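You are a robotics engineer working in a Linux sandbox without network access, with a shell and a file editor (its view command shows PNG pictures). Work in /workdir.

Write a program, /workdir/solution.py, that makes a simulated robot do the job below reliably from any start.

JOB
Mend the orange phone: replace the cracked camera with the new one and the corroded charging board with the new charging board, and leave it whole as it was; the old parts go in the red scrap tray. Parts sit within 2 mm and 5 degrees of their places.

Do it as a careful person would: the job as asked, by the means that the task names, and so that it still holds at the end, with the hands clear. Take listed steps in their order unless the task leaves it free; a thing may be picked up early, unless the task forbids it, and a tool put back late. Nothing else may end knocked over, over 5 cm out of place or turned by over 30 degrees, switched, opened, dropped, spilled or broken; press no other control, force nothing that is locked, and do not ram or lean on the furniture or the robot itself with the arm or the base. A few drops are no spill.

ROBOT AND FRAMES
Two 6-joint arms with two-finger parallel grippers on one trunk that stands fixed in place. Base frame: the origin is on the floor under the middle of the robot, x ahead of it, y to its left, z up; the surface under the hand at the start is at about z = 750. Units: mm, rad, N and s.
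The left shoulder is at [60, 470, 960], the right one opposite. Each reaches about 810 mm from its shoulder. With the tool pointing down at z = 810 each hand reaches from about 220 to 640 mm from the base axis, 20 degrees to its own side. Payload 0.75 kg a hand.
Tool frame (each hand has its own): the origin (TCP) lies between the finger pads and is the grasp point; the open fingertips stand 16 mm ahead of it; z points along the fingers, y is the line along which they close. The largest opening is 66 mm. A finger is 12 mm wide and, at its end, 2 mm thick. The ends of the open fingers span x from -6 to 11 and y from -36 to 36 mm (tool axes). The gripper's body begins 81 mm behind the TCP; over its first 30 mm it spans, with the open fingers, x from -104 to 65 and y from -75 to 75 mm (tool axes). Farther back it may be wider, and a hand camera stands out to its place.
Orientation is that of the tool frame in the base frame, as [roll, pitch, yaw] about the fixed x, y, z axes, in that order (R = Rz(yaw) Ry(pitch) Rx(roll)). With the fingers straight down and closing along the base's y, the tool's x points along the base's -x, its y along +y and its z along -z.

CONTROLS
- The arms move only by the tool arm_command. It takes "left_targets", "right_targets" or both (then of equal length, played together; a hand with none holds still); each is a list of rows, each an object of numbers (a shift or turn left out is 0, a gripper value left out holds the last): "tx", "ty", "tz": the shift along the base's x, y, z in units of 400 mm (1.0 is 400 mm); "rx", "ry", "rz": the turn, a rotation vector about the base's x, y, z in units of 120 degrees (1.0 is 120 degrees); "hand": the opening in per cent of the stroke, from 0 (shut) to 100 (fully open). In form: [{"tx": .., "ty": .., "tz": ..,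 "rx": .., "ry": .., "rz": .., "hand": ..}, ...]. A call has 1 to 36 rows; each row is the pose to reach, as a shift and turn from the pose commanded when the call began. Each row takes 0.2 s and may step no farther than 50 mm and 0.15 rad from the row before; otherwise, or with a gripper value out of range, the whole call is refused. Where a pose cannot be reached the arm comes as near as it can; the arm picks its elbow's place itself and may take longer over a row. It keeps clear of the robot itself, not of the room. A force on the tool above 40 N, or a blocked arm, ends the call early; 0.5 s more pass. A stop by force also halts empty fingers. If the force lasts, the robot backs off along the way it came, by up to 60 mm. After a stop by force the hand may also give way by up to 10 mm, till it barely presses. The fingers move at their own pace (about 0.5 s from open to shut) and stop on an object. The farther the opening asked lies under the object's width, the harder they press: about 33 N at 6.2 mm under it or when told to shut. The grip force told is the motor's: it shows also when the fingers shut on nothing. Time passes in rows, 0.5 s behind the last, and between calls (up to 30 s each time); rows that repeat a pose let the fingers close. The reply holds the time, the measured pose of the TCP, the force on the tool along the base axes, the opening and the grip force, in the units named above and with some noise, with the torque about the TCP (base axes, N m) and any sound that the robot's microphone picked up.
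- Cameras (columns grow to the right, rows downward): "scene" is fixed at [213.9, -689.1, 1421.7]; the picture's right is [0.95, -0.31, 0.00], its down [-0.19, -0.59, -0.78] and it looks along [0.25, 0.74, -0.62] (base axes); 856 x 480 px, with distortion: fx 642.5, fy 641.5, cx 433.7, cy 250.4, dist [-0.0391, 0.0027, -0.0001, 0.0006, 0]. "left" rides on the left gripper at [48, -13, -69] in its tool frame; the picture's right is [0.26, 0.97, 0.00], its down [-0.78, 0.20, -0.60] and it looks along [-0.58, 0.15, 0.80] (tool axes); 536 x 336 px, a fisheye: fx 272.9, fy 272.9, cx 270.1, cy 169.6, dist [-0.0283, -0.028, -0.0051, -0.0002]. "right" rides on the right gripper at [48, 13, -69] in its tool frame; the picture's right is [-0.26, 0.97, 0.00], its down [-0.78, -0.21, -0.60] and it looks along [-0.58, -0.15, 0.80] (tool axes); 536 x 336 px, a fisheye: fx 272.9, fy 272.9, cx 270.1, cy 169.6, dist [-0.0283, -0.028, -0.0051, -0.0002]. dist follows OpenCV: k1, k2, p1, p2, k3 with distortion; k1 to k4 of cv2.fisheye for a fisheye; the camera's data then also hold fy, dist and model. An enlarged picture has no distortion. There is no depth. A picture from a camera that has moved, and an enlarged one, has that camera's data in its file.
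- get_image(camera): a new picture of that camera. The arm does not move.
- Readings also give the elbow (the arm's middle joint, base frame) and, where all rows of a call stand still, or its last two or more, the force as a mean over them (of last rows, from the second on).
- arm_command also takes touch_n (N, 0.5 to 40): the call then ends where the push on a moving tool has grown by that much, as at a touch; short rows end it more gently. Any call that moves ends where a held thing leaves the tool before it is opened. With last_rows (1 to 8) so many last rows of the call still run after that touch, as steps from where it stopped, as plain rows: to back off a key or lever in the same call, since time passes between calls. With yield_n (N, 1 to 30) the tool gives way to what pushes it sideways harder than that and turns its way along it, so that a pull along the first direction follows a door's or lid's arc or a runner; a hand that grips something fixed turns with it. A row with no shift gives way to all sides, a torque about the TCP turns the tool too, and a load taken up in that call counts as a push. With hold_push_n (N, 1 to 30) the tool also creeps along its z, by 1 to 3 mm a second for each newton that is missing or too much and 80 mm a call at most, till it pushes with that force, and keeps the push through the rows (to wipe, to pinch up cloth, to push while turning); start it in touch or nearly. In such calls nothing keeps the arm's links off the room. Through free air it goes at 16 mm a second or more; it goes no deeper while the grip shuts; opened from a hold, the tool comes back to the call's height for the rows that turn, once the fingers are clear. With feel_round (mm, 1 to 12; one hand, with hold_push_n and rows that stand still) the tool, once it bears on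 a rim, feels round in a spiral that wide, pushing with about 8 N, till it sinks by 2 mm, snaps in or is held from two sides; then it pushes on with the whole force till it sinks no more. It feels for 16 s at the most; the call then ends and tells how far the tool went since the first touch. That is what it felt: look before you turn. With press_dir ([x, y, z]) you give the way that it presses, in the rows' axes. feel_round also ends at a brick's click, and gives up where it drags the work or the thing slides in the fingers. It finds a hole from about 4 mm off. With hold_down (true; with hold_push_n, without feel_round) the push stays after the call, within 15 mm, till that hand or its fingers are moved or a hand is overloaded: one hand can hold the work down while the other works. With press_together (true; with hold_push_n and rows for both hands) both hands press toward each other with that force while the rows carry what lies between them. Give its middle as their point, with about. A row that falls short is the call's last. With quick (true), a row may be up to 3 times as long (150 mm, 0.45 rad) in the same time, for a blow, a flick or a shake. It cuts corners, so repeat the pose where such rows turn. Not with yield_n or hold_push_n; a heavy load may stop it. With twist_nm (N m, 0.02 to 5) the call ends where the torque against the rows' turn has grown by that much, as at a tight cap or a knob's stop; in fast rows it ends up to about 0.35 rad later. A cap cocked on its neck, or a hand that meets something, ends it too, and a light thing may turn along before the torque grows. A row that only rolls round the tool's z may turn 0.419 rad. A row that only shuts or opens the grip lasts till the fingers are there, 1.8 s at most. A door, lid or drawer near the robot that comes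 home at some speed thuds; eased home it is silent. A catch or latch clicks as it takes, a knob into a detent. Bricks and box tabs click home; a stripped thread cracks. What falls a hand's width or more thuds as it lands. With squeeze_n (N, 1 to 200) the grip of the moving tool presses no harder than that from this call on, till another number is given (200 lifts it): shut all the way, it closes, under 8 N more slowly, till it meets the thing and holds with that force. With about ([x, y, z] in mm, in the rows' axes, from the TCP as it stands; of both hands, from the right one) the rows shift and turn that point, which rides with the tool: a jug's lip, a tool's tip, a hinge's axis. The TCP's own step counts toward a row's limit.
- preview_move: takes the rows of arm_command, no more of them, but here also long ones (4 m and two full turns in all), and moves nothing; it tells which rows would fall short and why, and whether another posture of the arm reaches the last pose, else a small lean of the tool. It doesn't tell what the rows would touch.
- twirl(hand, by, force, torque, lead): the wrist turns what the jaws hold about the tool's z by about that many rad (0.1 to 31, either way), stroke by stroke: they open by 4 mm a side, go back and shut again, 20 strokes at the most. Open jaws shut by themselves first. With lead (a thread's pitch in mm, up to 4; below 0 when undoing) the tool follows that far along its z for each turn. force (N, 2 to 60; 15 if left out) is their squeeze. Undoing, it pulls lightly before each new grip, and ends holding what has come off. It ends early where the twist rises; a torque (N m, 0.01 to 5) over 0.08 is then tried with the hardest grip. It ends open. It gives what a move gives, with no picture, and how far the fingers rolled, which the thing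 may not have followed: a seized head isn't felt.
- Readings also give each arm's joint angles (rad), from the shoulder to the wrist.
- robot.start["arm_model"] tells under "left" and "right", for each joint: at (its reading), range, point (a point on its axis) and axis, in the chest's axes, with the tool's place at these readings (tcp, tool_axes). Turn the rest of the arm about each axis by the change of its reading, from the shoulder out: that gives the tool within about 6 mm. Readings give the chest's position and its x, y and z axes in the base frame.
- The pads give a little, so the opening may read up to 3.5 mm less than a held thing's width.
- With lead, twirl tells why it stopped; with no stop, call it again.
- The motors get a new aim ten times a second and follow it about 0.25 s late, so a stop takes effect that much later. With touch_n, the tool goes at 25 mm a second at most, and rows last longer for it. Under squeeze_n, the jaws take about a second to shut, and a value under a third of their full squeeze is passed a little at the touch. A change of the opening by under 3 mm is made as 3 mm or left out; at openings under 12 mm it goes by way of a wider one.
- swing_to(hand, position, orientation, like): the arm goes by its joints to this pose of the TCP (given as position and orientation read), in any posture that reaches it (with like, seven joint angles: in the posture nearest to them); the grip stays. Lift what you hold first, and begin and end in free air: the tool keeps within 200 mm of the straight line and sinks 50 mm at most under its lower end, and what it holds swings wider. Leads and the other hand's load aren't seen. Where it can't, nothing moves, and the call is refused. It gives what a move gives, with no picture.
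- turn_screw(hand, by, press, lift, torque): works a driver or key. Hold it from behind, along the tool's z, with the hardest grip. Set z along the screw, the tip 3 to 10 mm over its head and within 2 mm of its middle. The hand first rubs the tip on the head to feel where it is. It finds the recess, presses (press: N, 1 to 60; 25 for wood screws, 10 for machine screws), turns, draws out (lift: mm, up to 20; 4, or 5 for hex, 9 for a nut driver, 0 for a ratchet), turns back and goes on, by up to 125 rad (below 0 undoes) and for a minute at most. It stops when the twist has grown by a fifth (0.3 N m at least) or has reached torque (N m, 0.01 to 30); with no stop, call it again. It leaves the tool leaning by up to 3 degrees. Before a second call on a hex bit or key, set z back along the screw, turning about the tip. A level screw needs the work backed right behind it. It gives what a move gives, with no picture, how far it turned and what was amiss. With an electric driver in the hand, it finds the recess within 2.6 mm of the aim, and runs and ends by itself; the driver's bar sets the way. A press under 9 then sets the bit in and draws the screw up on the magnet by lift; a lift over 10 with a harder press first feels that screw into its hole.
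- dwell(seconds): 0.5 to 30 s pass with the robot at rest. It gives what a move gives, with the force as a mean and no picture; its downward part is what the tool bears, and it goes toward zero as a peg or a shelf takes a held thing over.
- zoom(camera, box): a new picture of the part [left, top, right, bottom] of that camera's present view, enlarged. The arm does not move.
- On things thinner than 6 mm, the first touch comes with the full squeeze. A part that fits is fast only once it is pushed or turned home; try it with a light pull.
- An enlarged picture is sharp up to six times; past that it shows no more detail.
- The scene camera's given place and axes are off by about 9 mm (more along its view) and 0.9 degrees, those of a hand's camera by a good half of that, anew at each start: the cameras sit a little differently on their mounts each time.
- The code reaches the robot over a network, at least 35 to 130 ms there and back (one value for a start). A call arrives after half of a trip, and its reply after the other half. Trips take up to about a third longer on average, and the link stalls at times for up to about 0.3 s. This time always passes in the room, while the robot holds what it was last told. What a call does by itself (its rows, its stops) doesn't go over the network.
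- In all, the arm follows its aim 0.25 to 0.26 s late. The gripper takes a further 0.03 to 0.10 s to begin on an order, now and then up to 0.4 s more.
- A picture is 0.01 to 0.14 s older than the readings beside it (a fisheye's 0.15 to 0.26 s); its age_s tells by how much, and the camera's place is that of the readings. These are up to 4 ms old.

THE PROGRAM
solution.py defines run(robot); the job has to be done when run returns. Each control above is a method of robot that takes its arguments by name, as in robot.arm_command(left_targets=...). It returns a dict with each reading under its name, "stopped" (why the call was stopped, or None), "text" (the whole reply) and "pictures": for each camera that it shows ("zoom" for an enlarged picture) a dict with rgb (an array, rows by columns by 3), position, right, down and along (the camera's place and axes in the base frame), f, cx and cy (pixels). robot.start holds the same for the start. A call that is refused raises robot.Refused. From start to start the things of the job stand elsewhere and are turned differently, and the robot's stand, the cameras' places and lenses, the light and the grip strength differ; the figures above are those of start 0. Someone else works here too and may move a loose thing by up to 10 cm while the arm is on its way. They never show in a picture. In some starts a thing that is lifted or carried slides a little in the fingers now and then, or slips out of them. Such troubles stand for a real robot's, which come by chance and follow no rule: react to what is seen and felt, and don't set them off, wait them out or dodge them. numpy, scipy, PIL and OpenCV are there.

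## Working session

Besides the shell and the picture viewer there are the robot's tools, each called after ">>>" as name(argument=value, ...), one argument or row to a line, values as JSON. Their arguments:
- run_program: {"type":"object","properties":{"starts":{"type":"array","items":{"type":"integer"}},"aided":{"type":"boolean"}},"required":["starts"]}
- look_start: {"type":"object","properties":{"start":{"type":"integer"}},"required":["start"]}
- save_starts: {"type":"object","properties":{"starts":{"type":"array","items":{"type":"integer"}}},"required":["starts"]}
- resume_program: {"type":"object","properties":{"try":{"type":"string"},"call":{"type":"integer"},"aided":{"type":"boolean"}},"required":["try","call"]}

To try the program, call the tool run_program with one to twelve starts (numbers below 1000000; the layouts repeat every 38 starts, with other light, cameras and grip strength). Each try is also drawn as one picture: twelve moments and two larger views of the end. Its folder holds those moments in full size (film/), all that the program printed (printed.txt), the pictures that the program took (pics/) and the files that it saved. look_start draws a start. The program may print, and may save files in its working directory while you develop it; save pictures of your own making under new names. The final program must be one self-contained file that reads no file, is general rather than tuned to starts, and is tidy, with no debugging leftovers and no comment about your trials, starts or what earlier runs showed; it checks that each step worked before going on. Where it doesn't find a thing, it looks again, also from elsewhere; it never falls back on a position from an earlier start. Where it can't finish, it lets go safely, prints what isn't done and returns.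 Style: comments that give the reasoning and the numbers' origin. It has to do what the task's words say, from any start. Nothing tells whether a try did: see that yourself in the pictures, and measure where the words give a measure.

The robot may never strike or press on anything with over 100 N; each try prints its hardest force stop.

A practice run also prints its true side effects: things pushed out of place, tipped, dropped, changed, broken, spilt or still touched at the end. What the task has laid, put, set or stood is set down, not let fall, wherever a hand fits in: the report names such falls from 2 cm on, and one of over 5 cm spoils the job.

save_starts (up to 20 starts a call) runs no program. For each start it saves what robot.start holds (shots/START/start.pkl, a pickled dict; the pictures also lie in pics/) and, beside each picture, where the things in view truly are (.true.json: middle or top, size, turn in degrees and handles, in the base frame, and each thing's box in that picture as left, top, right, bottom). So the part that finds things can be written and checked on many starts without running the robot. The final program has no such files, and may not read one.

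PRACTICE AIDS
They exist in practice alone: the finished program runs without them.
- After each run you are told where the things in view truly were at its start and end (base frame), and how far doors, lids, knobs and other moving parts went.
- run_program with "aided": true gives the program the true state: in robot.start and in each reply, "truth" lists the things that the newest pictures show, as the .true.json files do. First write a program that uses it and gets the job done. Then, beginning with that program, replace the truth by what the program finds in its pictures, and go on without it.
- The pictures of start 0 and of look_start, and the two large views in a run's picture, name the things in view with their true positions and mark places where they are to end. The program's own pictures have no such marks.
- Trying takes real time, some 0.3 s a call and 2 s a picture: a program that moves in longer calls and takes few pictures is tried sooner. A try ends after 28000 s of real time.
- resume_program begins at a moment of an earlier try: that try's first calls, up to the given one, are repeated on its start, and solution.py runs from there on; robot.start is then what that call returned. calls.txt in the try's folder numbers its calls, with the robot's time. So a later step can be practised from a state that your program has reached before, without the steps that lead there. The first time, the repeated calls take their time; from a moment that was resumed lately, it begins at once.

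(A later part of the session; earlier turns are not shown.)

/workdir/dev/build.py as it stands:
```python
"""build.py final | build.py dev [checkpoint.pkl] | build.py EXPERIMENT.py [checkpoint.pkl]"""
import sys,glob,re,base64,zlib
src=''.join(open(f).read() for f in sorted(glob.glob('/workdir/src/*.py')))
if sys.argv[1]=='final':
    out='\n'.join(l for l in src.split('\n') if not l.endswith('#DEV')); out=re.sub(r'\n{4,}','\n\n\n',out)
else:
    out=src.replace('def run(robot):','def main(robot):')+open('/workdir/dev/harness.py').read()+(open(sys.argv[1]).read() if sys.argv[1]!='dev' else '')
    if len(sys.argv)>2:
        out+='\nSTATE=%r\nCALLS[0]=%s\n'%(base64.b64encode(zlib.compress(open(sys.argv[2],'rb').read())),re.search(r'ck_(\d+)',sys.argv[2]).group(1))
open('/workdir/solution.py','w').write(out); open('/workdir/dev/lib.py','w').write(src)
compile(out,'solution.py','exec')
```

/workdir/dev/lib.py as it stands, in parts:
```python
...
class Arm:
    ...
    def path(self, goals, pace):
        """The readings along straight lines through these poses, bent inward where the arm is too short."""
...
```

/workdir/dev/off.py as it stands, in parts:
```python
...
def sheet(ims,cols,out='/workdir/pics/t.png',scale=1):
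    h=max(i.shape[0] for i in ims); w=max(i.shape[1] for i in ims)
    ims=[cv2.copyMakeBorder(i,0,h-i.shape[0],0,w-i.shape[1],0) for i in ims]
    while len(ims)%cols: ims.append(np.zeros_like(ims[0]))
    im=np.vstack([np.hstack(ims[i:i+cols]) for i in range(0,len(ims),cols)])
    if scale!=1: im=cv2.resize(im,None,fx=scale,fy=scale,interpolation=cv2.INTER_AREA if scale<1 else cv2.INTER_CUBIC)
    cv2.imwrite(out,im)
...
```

View /workdir/runs/049_start2015/film.png

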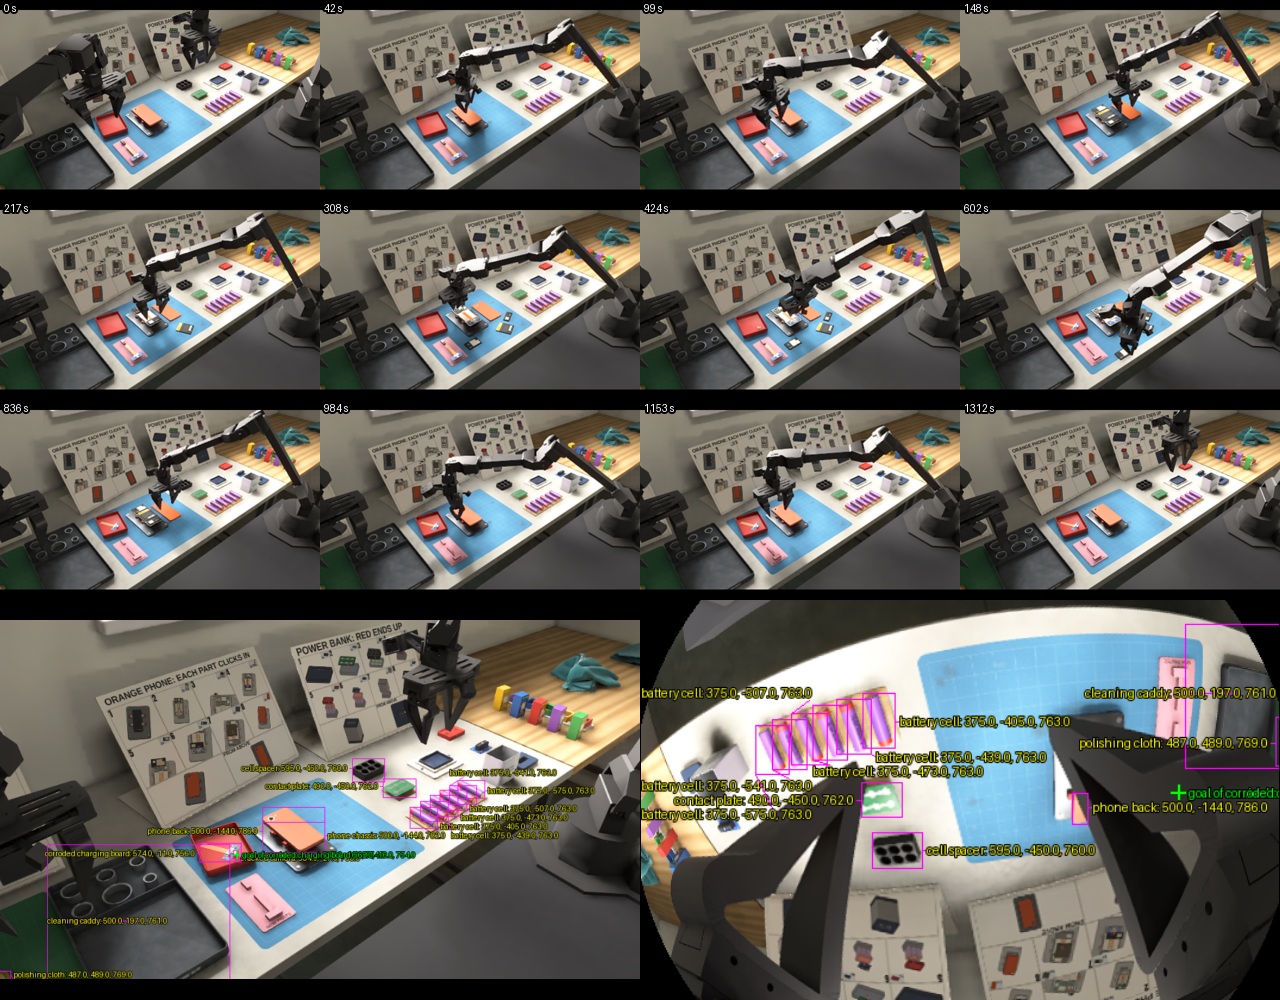

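```bash
cd /workdir; ls runs/049_start2015 runs/049_start2015/film; ls runs/049_start2015/pics | grep png | tail -70 | tr '\n' ' '; tail -80 runs/049_start2015/calls.txt | cut -c1-110 | awk 'NR%3==0'
```

```text
runs/049_start2015:
calls.txt
film
film.png
pics
printed.txt
solution.py

runs/049_start2015/film:
00_0s.png
01_42s.png
02_99s.png
03_148s.png
04_217s.png
05_308s.png
06_424s.png
07_602s.png
08_836s.png
09_984s.png
10_1153s.png
11_1312s.png
630_zoom.png 631_zoom.png 634_zoom.png 635_zoom.png 637_zoom.png 638_zoom.png 641_zoom.png 642_zoom.png 646_zoom.png 647_zoom.png 650_zoom.png 651_zoom.png 654_zoom.png 655_zoom.png 657_zoom.png 658_zoom.png 660_zoom.png 661_zoom.png 664_zoom.png 665_zoom.png 667_zoom.png 668_zoom.png 671_zoom.png 672_zoom.png 675_zoom.png 676_zoom.png 679_zoom.png 680_zoom.png 683_zoom.png 685_zoom.png 687_zoom.png 688_zoom.png 691_zoom.png 692_zoom.png 695_zoom.png 696_zoom.png 699_zoom.png 700_zoom.png 703_zoom.png 704_zoom.png 707_zoom.png 708_zoom.png 711_zoom.png 712_zoom.png 715_zoom.png 716_zoom.png 719_zoom.png 720_zoom.png 723_zoom.png 724_zoom.png 726_zoom.png 727_zoom.png 731_zoom.png 732_zoom.png 735_zoom.png 736_zoom.png 739_zoom.png 740_zoom.png 743_zoom.png 744_zoom.png 746_zoom.png 747_zoom.png 750_zoom.png 751_zoom.png 754_zoom.png 755_zoom.png 759_zoom.png 760_zoom.png 763_zoom.png 764_zoom.png 633 1100.0 s arm_command
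636 1118.9 s arm_command
639 1120.8 s zoom
642 1127.3 s zoom
645 1137.1 s arm_command
648 1142.2 s arm_command
651 1144.1 s zoom
654 1153.4 s zoom
657 1177.6 s zoom
660 1183.9 s arm_command
663 1192.2 s arm_command
666 1194.1 s zoom
669 1201.6 s zoom
672 1208.9 s zoom
675 1226.5 s arm_command
678 1231.4 s arm_command
681 1233.5 s zoom
684 1243.2 s zoom
687 1249.7 s arm_command
690 1256.0 s arm_command
693 1276.6 s arm_command
696 1278.7 s zoom
699 1285.0 s zoom
702 1294.8 s arm_command
705 1300.1 s arm_command
708 1302.0 s zoom
```

```bash
cd /workdir && cat > /tmp/v.py <<'E'
import cv2,glob,numpy as np,sys
sys.path.insert(0,'/workdir/dev')
from off import sheet
fs=sorted(glob.glob('/workdir/runs/049_start2015/pics/*_zoom.png'))
sel=[f for f in fs if 585<=int(f.split('/')[-1][:3])<=640][1::2]
ims=[]
for f in sel[:12]:
    im=cv2.imread(f); cv2.putText(im,f.split('/')[-1][:3],(4,18),0,.6,(0,255,0)); ims.append(im)
sheet(ims,4,scale=.7)
E
python3 /tmp/v.py
```

```text
(no output)
```

View /workdir/pics/t.png

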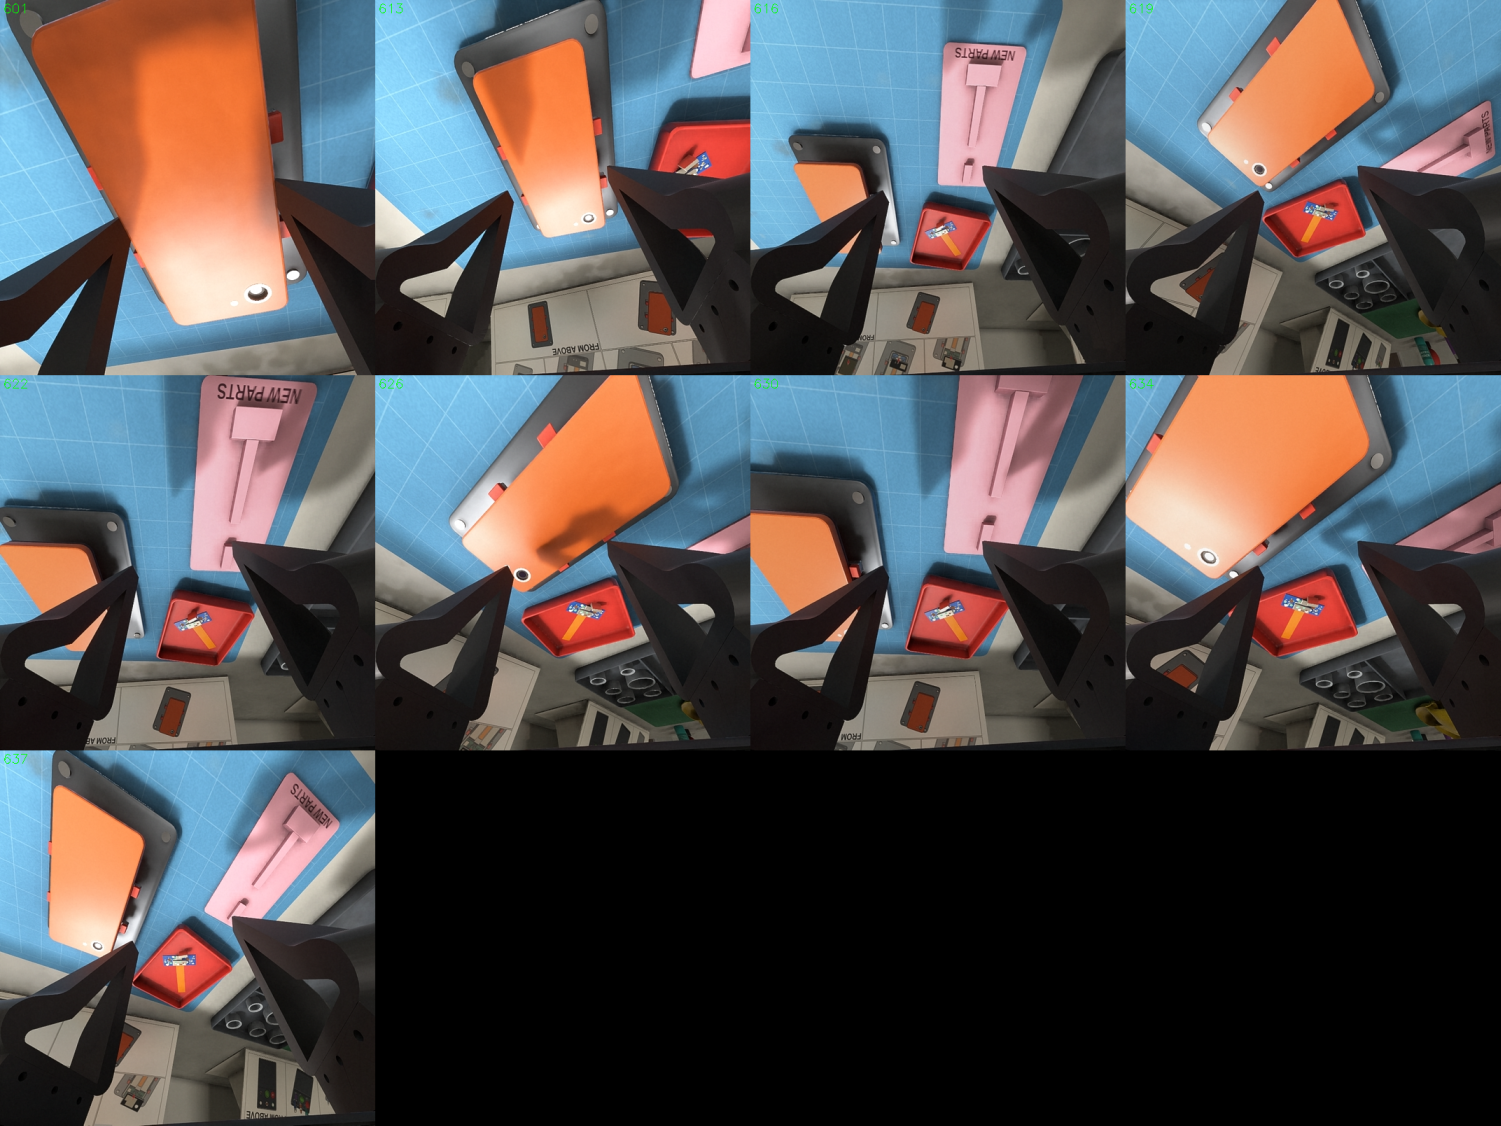

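```bash
cd /workdir && cat > /tmp/v.py <<'E'
import cv2,glob,numpy as np,sys
sys.path.insert(0,'/workdir/dev')
from off import sheet
ims=[]
for n in (623,627,631,635):
    im=cv2.imread(f'/workdir/runs/049_start2015/pics/{n}_zoom.png'); cv2.putText(im,str(n),(4,18),0,.6,(0,255,0)); ims.append(im)
sheet(ims,2,scale=1)
E
python3 /tmp/v.py; grep -n -i "stopped\|left the" runs/049_start2015/calls.txt | head; sed -n 1,3p runs/049_start2015/calls.txt | cut -c1-300
```

```text
1 1.5 s swing_to
2 2.9 s swing_to
3 4.9 s arm_command
```

View /workdir/pics/t.png

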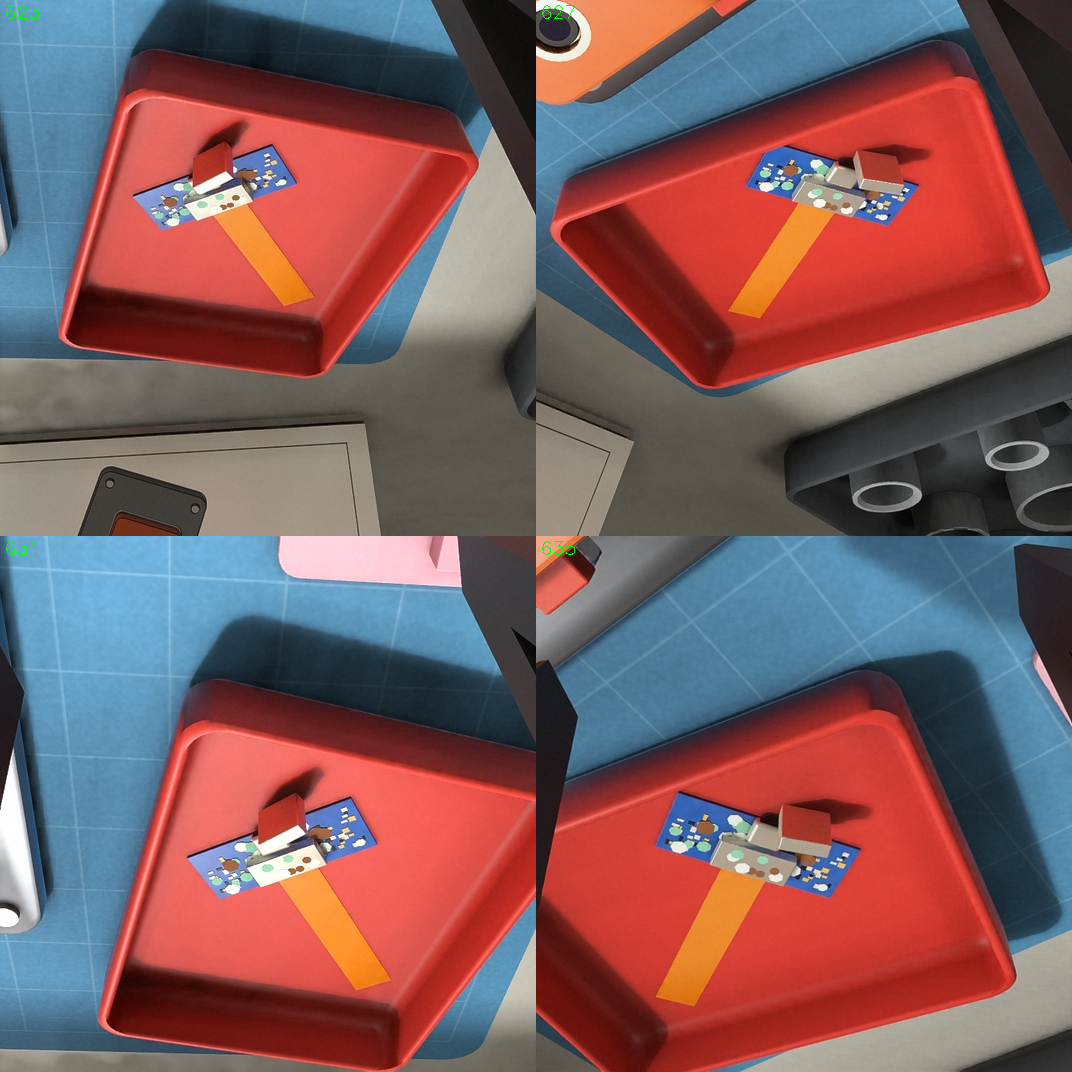

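```bash
cd /workdir && cat > /tmp/v.py <<'E'
import cv2,glob,numpy as np,sys
sys.path.insert(0,'/workdir/dev')
from off import sheet
fs=sorted(glob.glob('/workdir/runs/049_start2015/pics/*_zoom.png'))
a,b=int(sys.argv[1]),int(sys.argv[2])
ims=[]
for f in fs:
    n=int(f.split('/')[-1][:3])
    if not a<=n<=b: continue
    im=cv2.imread(f); red=((im[...,2]>110)&(im[...,2]>2.2*im[...,1].astype(int))&(im[...,0]>0.7*im[...,1])).mean()
    if red>0.1:
        cv2.putText(im,str(n),(4,28),0,1,(0,255,0),2); ims.append(im)
print(len(ims))
sheet(ims[:30],6,scale=.48)
E
python3 /tmp/v.py 200 480
```

```text
11
```

View /workdir/pics/t.png

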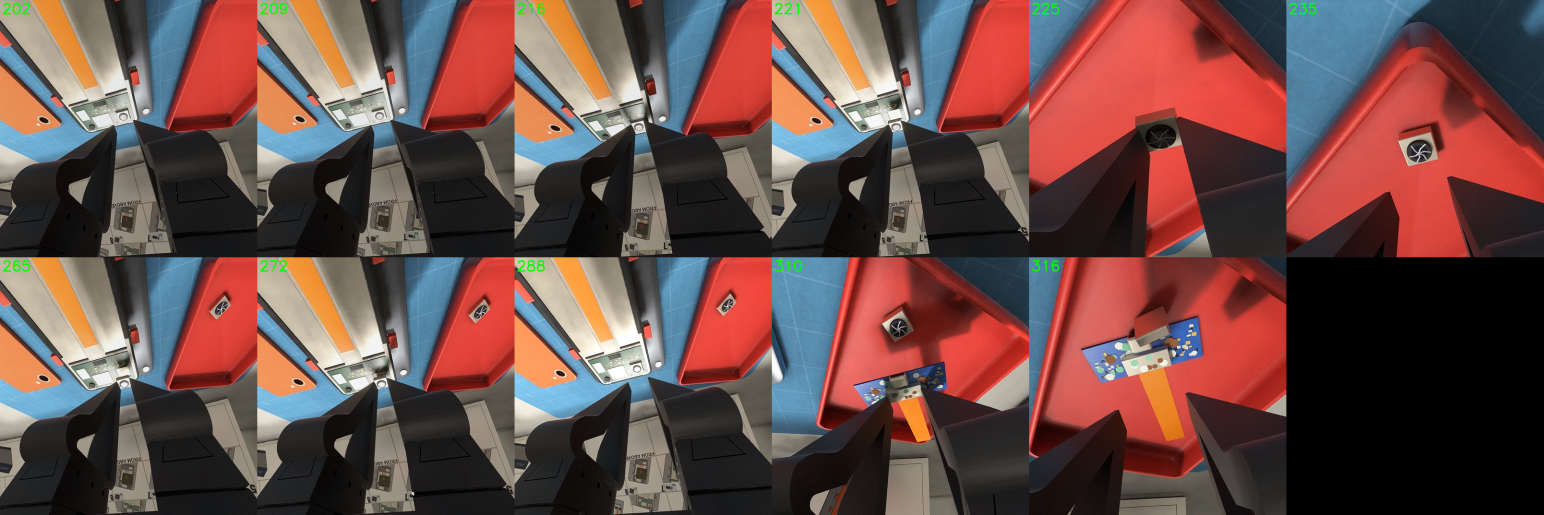

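```bash
cd /workdir && python3 dev/build.py dev && grep -n "^TRAY\|^CAMERA\|^BOARD" -A7 src/c_xmodel.py src/c_wshapes.py | cut -c1-170 | head -60
```

```text
src/c_xmodel.py:96:CAMERA = Shape(
src/c_xmodel.py-97-    "camera",
src/c_xmodel.py-98-    block((45.1, 56.9), (11.1, 22.9), (32.7, 36.6), STEEL),
src/c_xmodel.py-99-    disc(51, 17, 4.5, (36.6, 37.5), DARK),
src/c_xmodel.py-100-    pitch=0.5)
src/c_xmodel.py:101:BOARD = Shape(
src/c_xmodel.py-102-    "board",
src/c_xmodel.py-103-    block((-60.7, -41.7), (-24, 24), (32.8, 33.5), BLUE),
src/c_xmodel.py-104-    block((-52.5, -43.5), (-10, 10), (33.5, 36.4), STEEL),  # its can, its port and its flat cable
src/c_xmodel.py-105-    block((-62, -54.2), (-4, 4), (33.5, 36.1), STEEL),
src/c_xmodel.py-106-    label((-41.7, 18.3), (-6, 6), 32.95, COPPER))
src/c_xmodel.py-107-COVER = Shape(
src/c_xmodel.py-108-    "cover",
--
src/c_xmodel.py:130:TRAY = Shape(
src/c_xmodel.py-131-    "tray",
src/c_xmodel.py-132-    block((-46, 46), (-58, 58), (0, 4), RED),
src/c_xmodel.py-133-    *mirrored(block((-43, 43), (57.5, 61.3), (1.8, 19.2), RED)),
src/c_xmodel.py-134-    *mirrored(block((45.5, 49.3), (-55, 55), (1.8, 19.2), RED),
src/c_xmodel.py-135-              *mirrored(block((42, 50), (54, 62), (0, 20), None)), axis=0),
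src/c_xmodel.py-136-    pitch=2.0)
src/c_xmodel.py-137-SHAPES = {s.name: s for s in (HOLDER, CHASSIS, CAMERA, BOARD, COVER, BATTERY, SPEAKER, BACK, TRAY)}  #DEV
```

>>> run_program(
  starts=[2015],
  aided=true,
)

```text
start 2015: the program ran to its end; ended at 1026 s after 610 calls; force stops 0; side effects: none; picture: runs/050_start2015/film.png
truly, at the start (base frame, mm): phone chassis middle [500.0, -144.0, 782.0], turned -90.0 degrees; new camera middle [451.0, 1.0, 764.0], turned -90.0 degrees; new charging board middle [389.0, 1.0, 763.0], turned -90.0 degrees; phone back middle [500.0, -144.0, 786.0], turned -90.0 degrees; red scrap tray top [565.0, -16.0, 754.0], turned 78.0 degrees; cleaning caddy middle [500.0, 197.0, 761.0], turned -90.0 degrees; battery cell middle [375.0, -405.0, 763.0], turned -90.0 degrees; battery cell middle [375.0, -439.0, 763.0], turned -90.0 degrees; scrap tray middle [565.0, -16.0, 760.0], turned 78.0 degrees; battery cell middle [375.0, -473.0, 763.0], turned -90.0 degrees; contact plate middle [490.0, -450.0, 762.0], turned -90.0 degrees; battery cell middle [375.0, -507.0, 763.0], turned -90.0 degrees; battery cell middle [375.0, -541.0, 763.0], turned -90.0 degrees; battery cell middle [375.0, -575.0, 763.0], turned -90.0 degrees; cell spacer middle [595.0, -450.0, 760.0], turned -90.0 degrees
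truly, at the end (base frame, mm): phone chassis middle [500.0, -144.0, 782.0], turned -90.0 degrees; new charging board middle [478.0, -144.0, 785.0], turned -90.0 degrees; phone back middle [500.0, -144.0, 786.0], turned -90.0 degrees; cracked camera middle [530.0, -30.0, 757.0], turned -45.0 degrees; corroded charging board middle [578.0, -9.0, 756.0], turned -60.0 degrees; red scrap tray top [565.0, -16.0, 754.0], turned 78.0 degrees; battery cell middle [375.0, -405.0, 763.0], turned -90.0 degrees; battery cell middle [375.0, -439.0, 763.0], turned -90.0 degrees; battery cell middle [375.0, -473.0, 763.0], turned -90.0 degrees; battery cell middle [375.0, -507.0, 763.0], turned -90.0 degrees; contact plate middle [490.0, -450.0, 762.0], turned -90.0 degrees; cleaning caddy middle [500.0, 197.0, 761.0], turned -90.0 degrees; battery cell middle [375.0, -541.0, 763.0], turned -90.0 degrees; polishing cloth middle [487.0, 489.0, 769.0], its own corners [[447.0, 489.0, 751.0], [506.0, 413.0, 751.0], [430.0, 514.0, 776.0], [505.0, 609.0, 751.0]], 23% lying open; battery cell middle [375.0, -575.0, 763.0], turned -90.0 degrees; cell spacer middle [595.0, -450.0, 760.0], turned -90.0 degrees
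Trying again: stopped in row 4 (right hand): the held thing left the tool; the commanded pose is now the measured one
Trying again: stopped in row 3 (right hand): the held thing left the tool; the commanded pose is now the measured one
Trying again: stopped in row 16 (right hand): the held thing left the tool; the commanded pose is now the measured one
Trying again: stopped in row 9 (right hand): the held thing left the tool; the commanded pose is now the measured one
The phone is mended.
```

```bash
cd /workdir && grep -n -E "PLAN|laid|MISHAP|see (corroded|cracked|scrap)|load corroded|inspected" runs/050_start2015/out.txt | cut -c1-210 | sed -n 1,70p
```

```text
26:[19] inspected phone back [ 502.83 -162.32   32.47] yaw 0.0 tilt 0.2 |true [ 0.  0. 33.] 0 0 0.95
50:[39] inspected new camera [-48.96 144.28  11.31] yaw 178.8 tilt 2.1 |true [-49. 145.  11.] 0 0 0.95
73:[45] inspected new charging board [-110.12  144.43   11.03] yaw 0.0 tilt 0.3 |true [-111.  145.   11.] 0 0 0.94
95:[51] inspected scrap tray [ 64.17 127.48   1.16] yaw 77.7 tilt 0.6 |true [ 65. 128.   0.] 168 0 0.97
97:[51] PLAN aside right grip [0. 0.] 0 lean 0 phone back [   0.09 -105.      0.  ] yaw -0.0 tilt 0.0  1.2
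118:[87] laid -0.378102568805069
122:[91] PLAN aside right grip [-5.  0.] 0 lean 0 battery [-134.92  -90.12    0.  ] yaw 30.0 tilt 0.0  1.7
139:[112] laid -0.41990282222144515
143:[116] PLAN aside right grip [-50.7   0. ] 0 lean 0 speaker housing [ -89.87 -150.08    0.  ] yaw 30.0 tilt 0.0  1.7
160:[138] laid 0.07415537088495228
164:[142] PLAN aside right grip [46.  0.] 0 lean 6 mainboard cover [-120.07   74.89   -0.  ] yaw -0.0 tilt 0.0  5.5
186:[178] laid 0.7047522108446742
190:[182] PLAN in the scrap tray right grip [51. 17.] 0 lean 18 cracked camera [ 30.49 112.62   4.01] yaw 45.0 tilt 0.0  5.4
192:[185] see cracked camera [50.99 16.99 32.7 ] yaw 0.2 tilt 0.0 off [-0.01 -0.01 -0.  ] |true [51. 17. 33.] 0 0 0.77
194:[188] see cracked camera [51.08 16.97 32.7 ] yaw 0.6 tilt 0.0 off [ 0.08 -0.03  0.  ] |true [51. 17. 33.] 0 0 0.78
202:[198] MISHAP stopped in row 4 (right hand): the held thing left the tool; the commanded pose is now the measured one
215:[208] inspected cracked camera [51.29 17.39 32.61] yaw -0.1 tilt 0.4 off [ 0.29  0.39 -0.09] |true [51. 18. 33.] 0 0 0.90
216:[208] PLAN in the scrap tray right grip [51. 17.] 0 lean 18 cracked camera [ 30.49 112.62   4.01] yaw 45.0 tilt 0.0  7.1
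218:[211] see cracked camera [51.21 17.38 32.59] yaw 0.3 tilt 0.4 off [ 0.21  0.38 -0.11] |true [51. 18. 33.] 0 0 0.88
220:[214] see cracked camera [51.37 17.37 32.58] yaw 0.2 tilt 0.4 off [ 0.37  0.37 -0.12] |true [51. 18. 33.] 0 0 0.83
232:[229] see scrap tray [ 64.79 127.54  -0.02] yaw 77.7 tilt 0.0 |true [ 65. 128.   0.] 168 0 0.96
234:[234] laid -0.41631277143656575
236:[238] see cracked camera [ 29.47 113.01   4.  ] yaw 44.5 tilt 0.0 |true [ 30. 114.   4.] 45 0 0.81
238:[238] PLAN in the phone right grip [51. 17.] 0 lean 18 new camera [51.  17.  32.7] yaw -0.0 tilt 0.0 off [ 0.  0. -0.]  4.2
265:[275] PLAN in the scrap tray right grip [-48.   0.] 0 lean 24 corroded charging board [ 74.79 132.55   4.01] yaw 30.0 tilt 0.0  9.1
267:[278] see corroded charging board [-21.94   0.08  32.86] yaw -0.1 tilt 0.0 off [-0.09  0.08  0.06] |true [-22.   0.  33.] 0 0 0.81
269:[281] see corroded charging board [-21.92   0.01  32.85] yaw -0.0 tilt 0.0 off [-0.07  0.01  0.05] |true [-22.   0.  33.] 0 0 0.80
276:[286] load corroded charging board [-21.77  -0.35  32.95] yaw 0.2 tilt 0.2 off [ 0.08 -0.35  0.15] |true [-22.   0.  33.] 0 0 0.72 [ 0.19 -0.03 -0.1   0.02 -0.22 -0.01]
278:[290] load corroded charging board [-23.37  -1.11  45.18] yaw 0.3 tilt 0.6 off [-1.52 -1.11 12.38] |true [-23.  -1.  45.] 0 0 0.59 [ 0.08  0.02 -0.04 -0.09 -0.46  0.03]
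280:[293] load corroded charging board [ 75.04 131.14  29.15] yaw 29.8 tilt 0.4 |true [ 75. 132.  29.] 30 0 0.88 [-0.18 -0.02  0.04 -0.01 -0.01 -0.04]
281:[293] see scrap tray [ 64.55 127.18  -0.03] yaw 77.8 tilt 0.0 |true [ 65. 128.   0.] 168 0 0.86
283:[298] laid 0.7223579033210896
285:[302] see corroded charging board [ 77.63 134.45   3.99] yaw 30.3 tilt 0.1 |true [ 78. 135.   4.] 30 0 0.95
287:[302] PLAN in the phone right grip [-48.   0.] 0 lean 0 new charging board [-21.85   0.    32.8 ] yaw -0.0 tilt 0.0 off [ 0.  0. -0.]  0.2
296:[315] MISHAP stopped in row 3 (right hand): the held thing left the tool; the commanded pose is now the measured one
297:[318] PLAN in the phone right grip [-48.   0.] 0 lean 0 new charging board [-21.85   0.    32.8 ] yaw -0.0 tilt 0.0 off [ 0.  0. -0.]  1.7
322:[357] PLAN in the phone right grip [46.  0.] 0 lean 6 mainboard cover [46.  -0.  33.1] yaw -0.0 tilt 0.0 off [ 0. -0. -0.]  0.8
348:[390] PLAN in the phone right grip [-50.7   0. ] 0 lean 0 speaker housing [-50.65   0.    33.1 ] yaw -0.0 tilt 0.0 off [ 0.  0. -0.]  0.1
362:[409] MISHAP stopped in row 16 (right hand): the held thing left the tool; the commanded pose is now the measured one
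375:[419] inspected speaker housing [-57.39 -21.88  43.85] yaw 0.0 tilt 1.9 |true [-21. -76.   6.] -49 2 0.33
399:[430] inspected speaker housing [-135.98  -93.45   -1.95] yaw 31.4 tilt 8.4 |true [-21. -76.   6.] -49 2 0.86
412:[438] inspected speaker housing [-51.38  -0.74  33.31] yaw 0.0 tilt 30.0 off [-0.73 -0.74  0.21] |true [-21. -76.   6.] -49 2 0.47
436:[449] inspected speaker housing [-20.64 -75.99   7.27] yaw -48.5 tilt 2.0 |true [-21. -76.   6.] -49 2 0.83
437:[449] PLAN in the phone right grip [-50.7   0. ] 0 lean 0 speaker housing [-50.65   0.    33.1 ] yaw -0.0 tilt 0.0 off [ 0.  0. -0.]  2.4
463:[481] PLAN in the phone right grip [-5.  0.] 0 lean 0 battery [-5.   0.  33.5] yaw -0.0 tilt 0.0 off [ 0.  0. -0.]  0.1
477:[498] MISHAP stopped in row 9 (right hand): the held thing left the tool; the commanded pose is now the measured one
490:[510] inspected battery [-96.13 -88.9    2.75] yaw 22.4 tilt 5.5 |true [-97. -89.   0.] 22 5 0.80
491:[510] PLAN in the phone right grip [-5.  0.] 0 lean 0 battery [-5.   0.  33.5] yaw -0.0 tilt 0.0 off [ 0.  0. -0.]  1.7
517:[542] PLAN in the phone right grip [0. 0.] 0 lean 0 phone back [ 0.  -0.  33.1] yaw -0.0 tilt 0.0 off [ 0. -0. -0.]  0.1
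560:[594] inspected scrap tray [ 64.24 127.52   1.09] yaw -102.3 tilt 0.5 |true [ 65. 128.   0.] 168 0 0.98
573:[600] inspected corroded charging board [ 76.91 134.44   4.69] yaw 30.2 tilt 0.4 |true [ 78. 135.   4.] 30 0 0.90
586:[608] inspected cracked camera [ 29.5  113.14   3.95] yaw 44.1 tilt 0.4 |true [ 30. 114.   4.] 45 0 0.72
```

```bash
cd /workdir && cat src/c_wshapes.py | sed -n 1,228p
```

```text
# ---------------------------------------------------------------- solid models

def ring(x0, x1, y0, y1, z, radius=0.0):
    """The corners of a level rectangle, rounded by the radius."""
    if not radius:
        return np.array([(x1, y1, z), (x0, y1, z), (x0, y0, z), (x1, y0, z)], float)
    centres = ring(x0 + radius, x1 - radius, y0 + radius, y1 - radius, z)
    angles = (np.arange(4)[:, None] + np.linspace(0, 1, 5)) * np.pi / 2
    corners = (centres[:, None] + radius * np.stack([np.cos(angles), np.sin(angles), 0 * angles], -1)).reshape(-1, 3)
    return corners[norm(corners - np.roll(corners, 1, 0), axis=1) > 1e-6]


def block(x, y, z, colour, radius=0.0):
    """An upright block between these bounds."""
    return ring(*x, *y, z[0], radius), ring(*x, *y, z[1], radius), colour


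def disc(x, y, radius, z, colour):
    return block((x - radius, x + radius), (y - radius, y + radius), z, colour, radius)


class Shape:
    """A rigid thing made of convex blocks, each a lower ring, an upper ring and a colour.

    A block without a colour only hides what lies behind it. The first blocks, as many as are
    called blunt, have no edges sharp enough to measure by.
    """

    def __init__(self, name, *blocks, blunt=0, pitch=1.0):
        self.name = name
        planes, colours, edges = [], [], []
        for low, high, colour in blocks:
            planes.append(np.unique(ConvexHull(np.vstack([low, high])).equations.round(6), axis=0))
            colours += [colour or (np.nan,) * 3] * len(planes[-1])
            if colour is None or len(planes) <= blunt:
                continue
            lines = [line for rim in (low, high) for line in zip(rim, np.roll(rim, 1, 0))]
            if len(low) == 4:
                lines += zip(low, high)
            edges += [Edges.line(a, b, (0, 0, 0), pitch) for a, b in lines if norm(a - b) > 0.5]
        self.ends = np.cumsum([len(p) for p in planes])
        self.planes, self.colours, self.edges = np.vstack(planes), np.array(colours, float), Edges.join(edges)
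        self.blocks = [np.vstack(b[:2]) for b in blocks]
        self.corners = np.vstack(self.blocks)
        low, high = self.corners.min(0), self.corners.max(0)
        self.foot = np.r_[(low + high)[:2] / 2, low[2]]  # the middle of its underside
        self.top, self.radius = high[2], norm((high - low)[:2]) / 2
        lowest = [low for low, _, _ in blocks if low[0, 2] < self.foot[2] + 0.5]
        self.sole = Edges.join(Edges.line(a, b, (0, 0, 0), 4.0, 0)  # points round its underside
                               for low in lowest for a, b in zip(low, np.roll(low, 1, 0))).points
        self.rims = [high for _, high, colour in blocks if colour]

    def cast(self, origin, rays):
        """How far along each ray this thing is met, and on which of its planes."""
        toward = rays @ self.planes[:, :3].T
        toward[toward == 0] = 1e-12
        meets = -(self.planes[:, :3] @ origin + self.planes[:, 3]) / toward
        entries, exits = np.where(toward < 0, meets, -np.inf), np.where(toward > 0, meets, np.inf)
        depth, plane = np.full(len(rays), np.inf), np.zeros(len(rays), int)
        for first, end in zip([0, *self.ends], self.ends):
            entry = entries[:, first:end].max(1)
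            nearer = (entry > 0) & (entry < exits[:, first:end].min(1)) & (entry < depth)
            depth[nearer], plane[nearer] = entry[nearer], first + entries[nearer, first:end].argmax(1)
        return depth, plane


def cast(view, scene, pixels):
    """What the models (shape, pose) put at these pixels: depth, colour and the face's normal."""
    rays = view.rays(pixels) @ view.pose[:3, :3].T
    depth = view.pose[2, 3] / np.maximum(-rays[:, 2], 1e-3)
    colour, normal = np.tile(MAT, (len(rays), 1)).astype(float), np.tile([0.0, 0, 1], (len(rays), 1))
    for shape, place in scene:
        corners = carry(inv(view.pose) @ place, shape.corners)
        outline = view.pixels(corners)
        behind = corners[:, 2].min() < 1  # then the outline is no bound
        near = np.flatnonzero(((pixels > outline.min(0)) & (pixels < outline.max(0))).all(1) | behind)
        meets, plane = shape.cast(carry(inv(place), view.pose[:3, 3]), rays[near] @ place[:3, :3])
        nearer = meets < depth[near]
        near, plane = near[nearer], plane[nearer]
        depth[near], colour[near] = meets[nearer], shape.colours[plane]
        normal[near] = shape.planes[plane, :3] @ place[:3, :3].T
    return depth, colour, normal


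def seen_edges(view, scene, edges):
    """Of these edges (station's frame), those that show in the view, with their steps in tone."""
    points = carry(inv(view.pose), edges.points)
    pixels = view.pixels(points)
    chosen = view.inside(pixels, 5) & (points[:, 2] > 20)
    edges, points, pixels = edges.only(chosen), points[chosen], pixels[chosen]
    along = unit(view.pixels(points + 0.01 * edges.along @ view.pose[:3, :3]) - pixels)
    across = np.c_[-along[:, 1], along[:, 0]]
    depth, colour, normal = (a.reshape(3, len(edges), *a.shape[1:]) for a in
                             cast(view, scene, np.vstack([pixels - 1.5 * across, pixels, pixels + 1.5 * across])))
    chosen = (depth[1] > points[:, 2] - 0.15) & np.isfinite(colour).all((0, 2))
    thin = np.isnan(edges.step[:, 0])
    # Side faces get about half the light of top faces, but that varies, most of all on metal;
    # so a step between faces of steel, or from a light thing to the ground, may have either sign.
    shaded = tone(colour * (0.55 + 0.45 * np.clip(normal[..., 2:], 0, 1)))
    step = shaded[2] - shaded[0]
    sides = colour[[0, 2]]
    creased = ((normal[0] * normal[2]).sum(1) < 0.8) & (sides == STEEL).all((0, 2))
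    contrast = norm(tone(colour[2]) - tone(colour[0]), axis=1)
    chosen &= np.where(thin, (colour == MAT).all((0, 2)), creased | (contrast > 0.15))
    step[creased | (sides == MAT).all(2).any(0) & ~(sides == DARK).all(2).any(0)] = 0
    step[thin] = np.nan
    if len(edges):  # a grid line needs mat round it, and no edge shows where glare has made both sides white
        beside = view.sample(np.stack([pixels - 3 * across, pixels + 3 * across]))
        chosen &= np.where(thin, is_mat(beside).all(0), beside.min((0, 2)) < 215)
    return Edges(edges.points, edges.along, step).only(chosen)


class Relief:
    """How high the modelled things stand over each square millimetre round a place."""

    def __init__(self, scene, middle, margin=0):
        self.corner = np.round(middle[:2]) - 400
        heights = np.zeros((800, 800), np.float32)
        blocks = [carry(place, corners) for shape, place in scene for corners in shape.blocks]
        for corners in sorted(blocks, key=lambda corners: corners[:, 2].max()):
            outline = cv2.convexHull(np.rint(corners[:, :2] - self.corner).astype(np.int32))
            cv2.fillConvexPoly(heights, outline, corners[:, 2].max())
        self.heights = cv2.dilate(heights, cv2.getStructuringElement(cv2.MORPH_ELLIPSE, (2 * margin + 1,) * 2))

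    def __call__(self, points):
        cells = np.clip(points[..., :2] - self.corner + 0.5, 0, 799).astype(int)
        return self.heights[cells[..., 1], cells[..., 0]]

    def gap(self, points):
        """By how much the points could sink before one of them touches."""
        return (points[..., 2] - self(points)).min(-1)


# ---------------------------------------------------------------- finding a thing anywhere

def probes(shape, reach):
    """Pairs of points just inside and outside each patch of colour on the thing's top."""
    inner, outer = [], []
    for rim in shape.rims:
        around = Edges.join(Edges.line(a, b, (0, 0, 0), 0.25, 0) for a, b in zip(rim, np.roll(rim, -1, 0)))
        around = around.only(np.linspace(0, len(around), 8 + int(len(around) / 16 / reach), endpoint=False).astype(int))
        inward = np.cross((0, 0, 1), around.along)
        inner.append(around.points + inward * min(reach, np.ptp(rim, axis=0)[:2].min() / 2.5))
        outer.append(around.points - inward * reach)
    pairs = np.stack([np.vstack(inner), np.vstack(outer)])
    above = shape.foot + (0, 0, 1e5)
    depth, plane = shape.cast(above, pairs.reshape(-1, 3) - above)
    inside, outside = np.where(np.isfinite(depth)[:, None], shape.colours[plane], -1).reshape(pairs.shape)
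    chosen = np.isfinite(inside + outside).all(1) & (inside != outside).any(1)
    return pairs[:, chosen] - shape.foot, inside[chosen]


def resting(shape, yaw, spots, relief, fallen):
    """How the thing could lie with its middle over each of these spots, as (axes, middles).

    It lies level, or, if it may have fallen, leans so that its middle is as low as can be.
    """
    sole = (shape.sole - shape.foot)[::1 + len(shape.sole) // 16] * 0.9
    sole = np.vstack([sole, sole[::2] / 2])
    level = rot((0, 0, yaw))
    under = relief(spots[:, None] + sole @ level.T)
    yield level, spots + under.max(1)[:, None] * (0, 0, 1)
    spots = spots[np.ptp(under, axis=1) > 2]
    if fallen and len(spots):
        turns = [level @ rot(tilt * rot((0, 0, k * np.pi / 4))[0]) for tilt in (0.22, 0.45, 0.7) for k in range(8)]
        heights = np.array([-relief.gap(spots[:, None] + sole @ axes.T) for axes in turns])
        for axes, height in zip(turns, heights):
            yield axes, (spots + height[:, None] * (0, 0, 1))[height < heights.min(0) + 2]


def likely_places(view, shape, middle, radius, relief, raised, fallen):
    """Where within the radius the thing might lie, the likeliest first, as (score, pose).

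    Every place and turn is tried on a lattice, resting on the relief. A pair of probes scores
    if the inner one is nearer to the patch's colour than the outer one: that holds in any light.
    """
    reach = np.clip(shape.radius / 13, 1.3, 5)
    pairs, colours = probes(shape, reach)
    palette, kinds = np.unique(colours, axis=0, return_inverse=True)
    unlike = tone(view.without([view.fingers])) - tone(palette)[:, None, None]
    unlike = norm(unlike - 0.6 * unlike.mean(3, keepdims=True), axis=3)  # brightness counts less than hue
    to_camera = inv(view.pose)

    def scores(turned, feet):
        turned, feet = turned @ to_camera[:3, :3].T, carry(to_camera, feet)
        points = turned.astype(np.float32) + feet.astype(np.float32)[:, None, None]
        found = unlike[(kinds.ravel(), *view.cells(points))]
        return np.nan_to_num(np.clip((found[:, 1] - found[:, 0]) / 0.2, -1, 1), nan=0.2).mean(1)

    spots = lattice(middle * (1, 1, 0), radius + reach, 1.4 * reach)
    spots = spots[norm((spots - middle)[:, :2], axis=1) < radius + reach]
    spots = spots[view.inside(view.pixels(carry(to_camera, spots)), -60)]
    tries = []
    for yaw in np.linspace(0, 2 * np.pi, int(4.5 * shape.radius / reach), endpoint=False):
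        for axes, feet in resting(shape, yaw, spots, relief, fallen):
            feet[:, 2] = np.maximum(feet[:, 2], raised)
            score = scores(pairs @ axes.T, feet)
            tries += [(score[k], feet[k], axes) for k in np.argsort(-score)[:4]]
    chance, places = np.random.default_rng(0), []
    tries.sort(key=lambda t: -t[0])
    for _ in range(12):
        if not tries:
            break
        score, foot, axes = tries[0]
        tries = [t for t in tries if norm(t[1] - foot) > 4 * reach or shape.radius > 15 and norm(t[2] - axes) > 0.5]
        for size in (1, 1, 0.6, 0.6, 0.3):  # the middle of the best among nearby poses
            swing = reach / shape.radius
            nudges = size * chance.normal(size=(200, 6)) * ((reach,) * 2 + (1,) + (2 * swing * fallen,) * 2 + (swing,))
            turns = Rotation.from_rotvec(nudges[:, 3:]).as_matrix() @ axes
            near = scores(np.einsum("kij,abj->kabi", turns, pairs), foot + nudges[:, :3])
            best = np.argsort(-near)[:10]
            score, foot, axes = near[best].mean(), foot + nudges[best, :3].mean(0), rot(nudges[best, 3:].mean(0)) @ axes
        places.append((score, pose(foot, axes) @ pose(-shape.foot)))
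    return sorted(places, key=lambda p: -p[0])


def measure(views, scene, shape, place, sigma, about=None):
    """Fit a thing, expected within sigma (its own axes) of a place: its pose and share of edges."""
    about = pose(shape.foot) if about is None else about
    for search in (True, False):
        frame, edges = place @ about, shape.edges.moved(place)
        shown = [seen_edges(view, scene + [view.fingers, (shape, place)], edges) for view in views]
        sightings = [(view, inv(view.pose) @ frame, seen.moved(inv(frame))) for view, seen in zip(views, shown)]
        found, share = fit_edges(sightings, sigma, search)
        place = frame @ found @ inv(about)
    return place, share * min(1, sum(map(len, shown)) / 30)  # a few points fit anywhere
```

```bash
cd /workdir && sed -n 60,90p dev/off.py; ls runs/050_start2015 | head -30; cat dev/build.py; ls -d runs/*/ | while read d; do ls $d | grep -q "^ck" && echo $d; done | wc -l
```

```text
def ck(path):
    class U(pickle.Unpickler):
        def persistent_load(s,p): return None if p=='robot' else lib.SHAPES[p[6:]] if p.startswith('shape') else getattr(lib,p[6:])
    return U(open(path,'rb')).load()[0]
SH={'phone back':BACK,'battery':BATTERY,'speaker housing':SPEAKER,'mainboard cover':COVER,'cracked camera':CAMERA,'new camera':CAMERA,'corroded charging board':BOARD,'new charging board':BOARD,'scrap tray':TRAY}
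def refit(R,call,sigma=None,nv=2,kind=None):
    c,k,name,place,share,scene=[p for p in R.parts if p[0]==call and (kind is None or p[1]==kind)][0]
    V=[R.views[n] for n in sorted(R.views) if n<=call][-nv:]
    q,s=measure(V,[(lib.SHAPES[n],p) for n,p in scene],SH[name],place,spread(.02,.02) if sigma is None else sigma)
    return q,s,V
calls.txt
ck_116.pkl
ck_142.pkl
ck_182.pkl
ck_238.pkl
ck_275.pkl
ck_302.pkl
ck_357.pkl
ck_390.pkl
ck_481.pkl
ck_51.pkl
ck_542.pkl
ck_588.pkl
ck_91.pkl
film
film.png
log.pkl
out.txt
pics
printed.txt
solution.py
"""build.py final | build.py dev [checkpoint.pkl] | build.py EXPERIMENT.py [checkpoint.pkl]"""
import sys,glob,re,base64,zlib
src=''.join(open(f).read() for f in sorted(glob.glob('/workdir/src/*.py')))
if sys.argv[1]=='final':
    out='\n'.join(l for l in src.split('\n') if not l.endswith('#DEV')); out=re.sub(r'\n{4,}','\n\n\n',out)
else:
    out=src.replace('def run(robot):','def main(robot):')+open('/workdir/dev/harness.py').read()+(open(sys.argv[1]).read() if sys.argv[1]!='dev' else '')
    if len(sys.argv)>2:
        out+='\nSTATE=%r\nCALLS[0]=%s\n'%(base64.b64encode(zlib.compress(open(sys.argv[2],'rb').read())),re.search(r'ck_(\d+)',sys.argv[2]).group(1))
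open('/workdir/solution.py','w').write(out); open('/workdir/dev/lib.py','w').write(src)
compile(out,'solution.py','exec')
181
```

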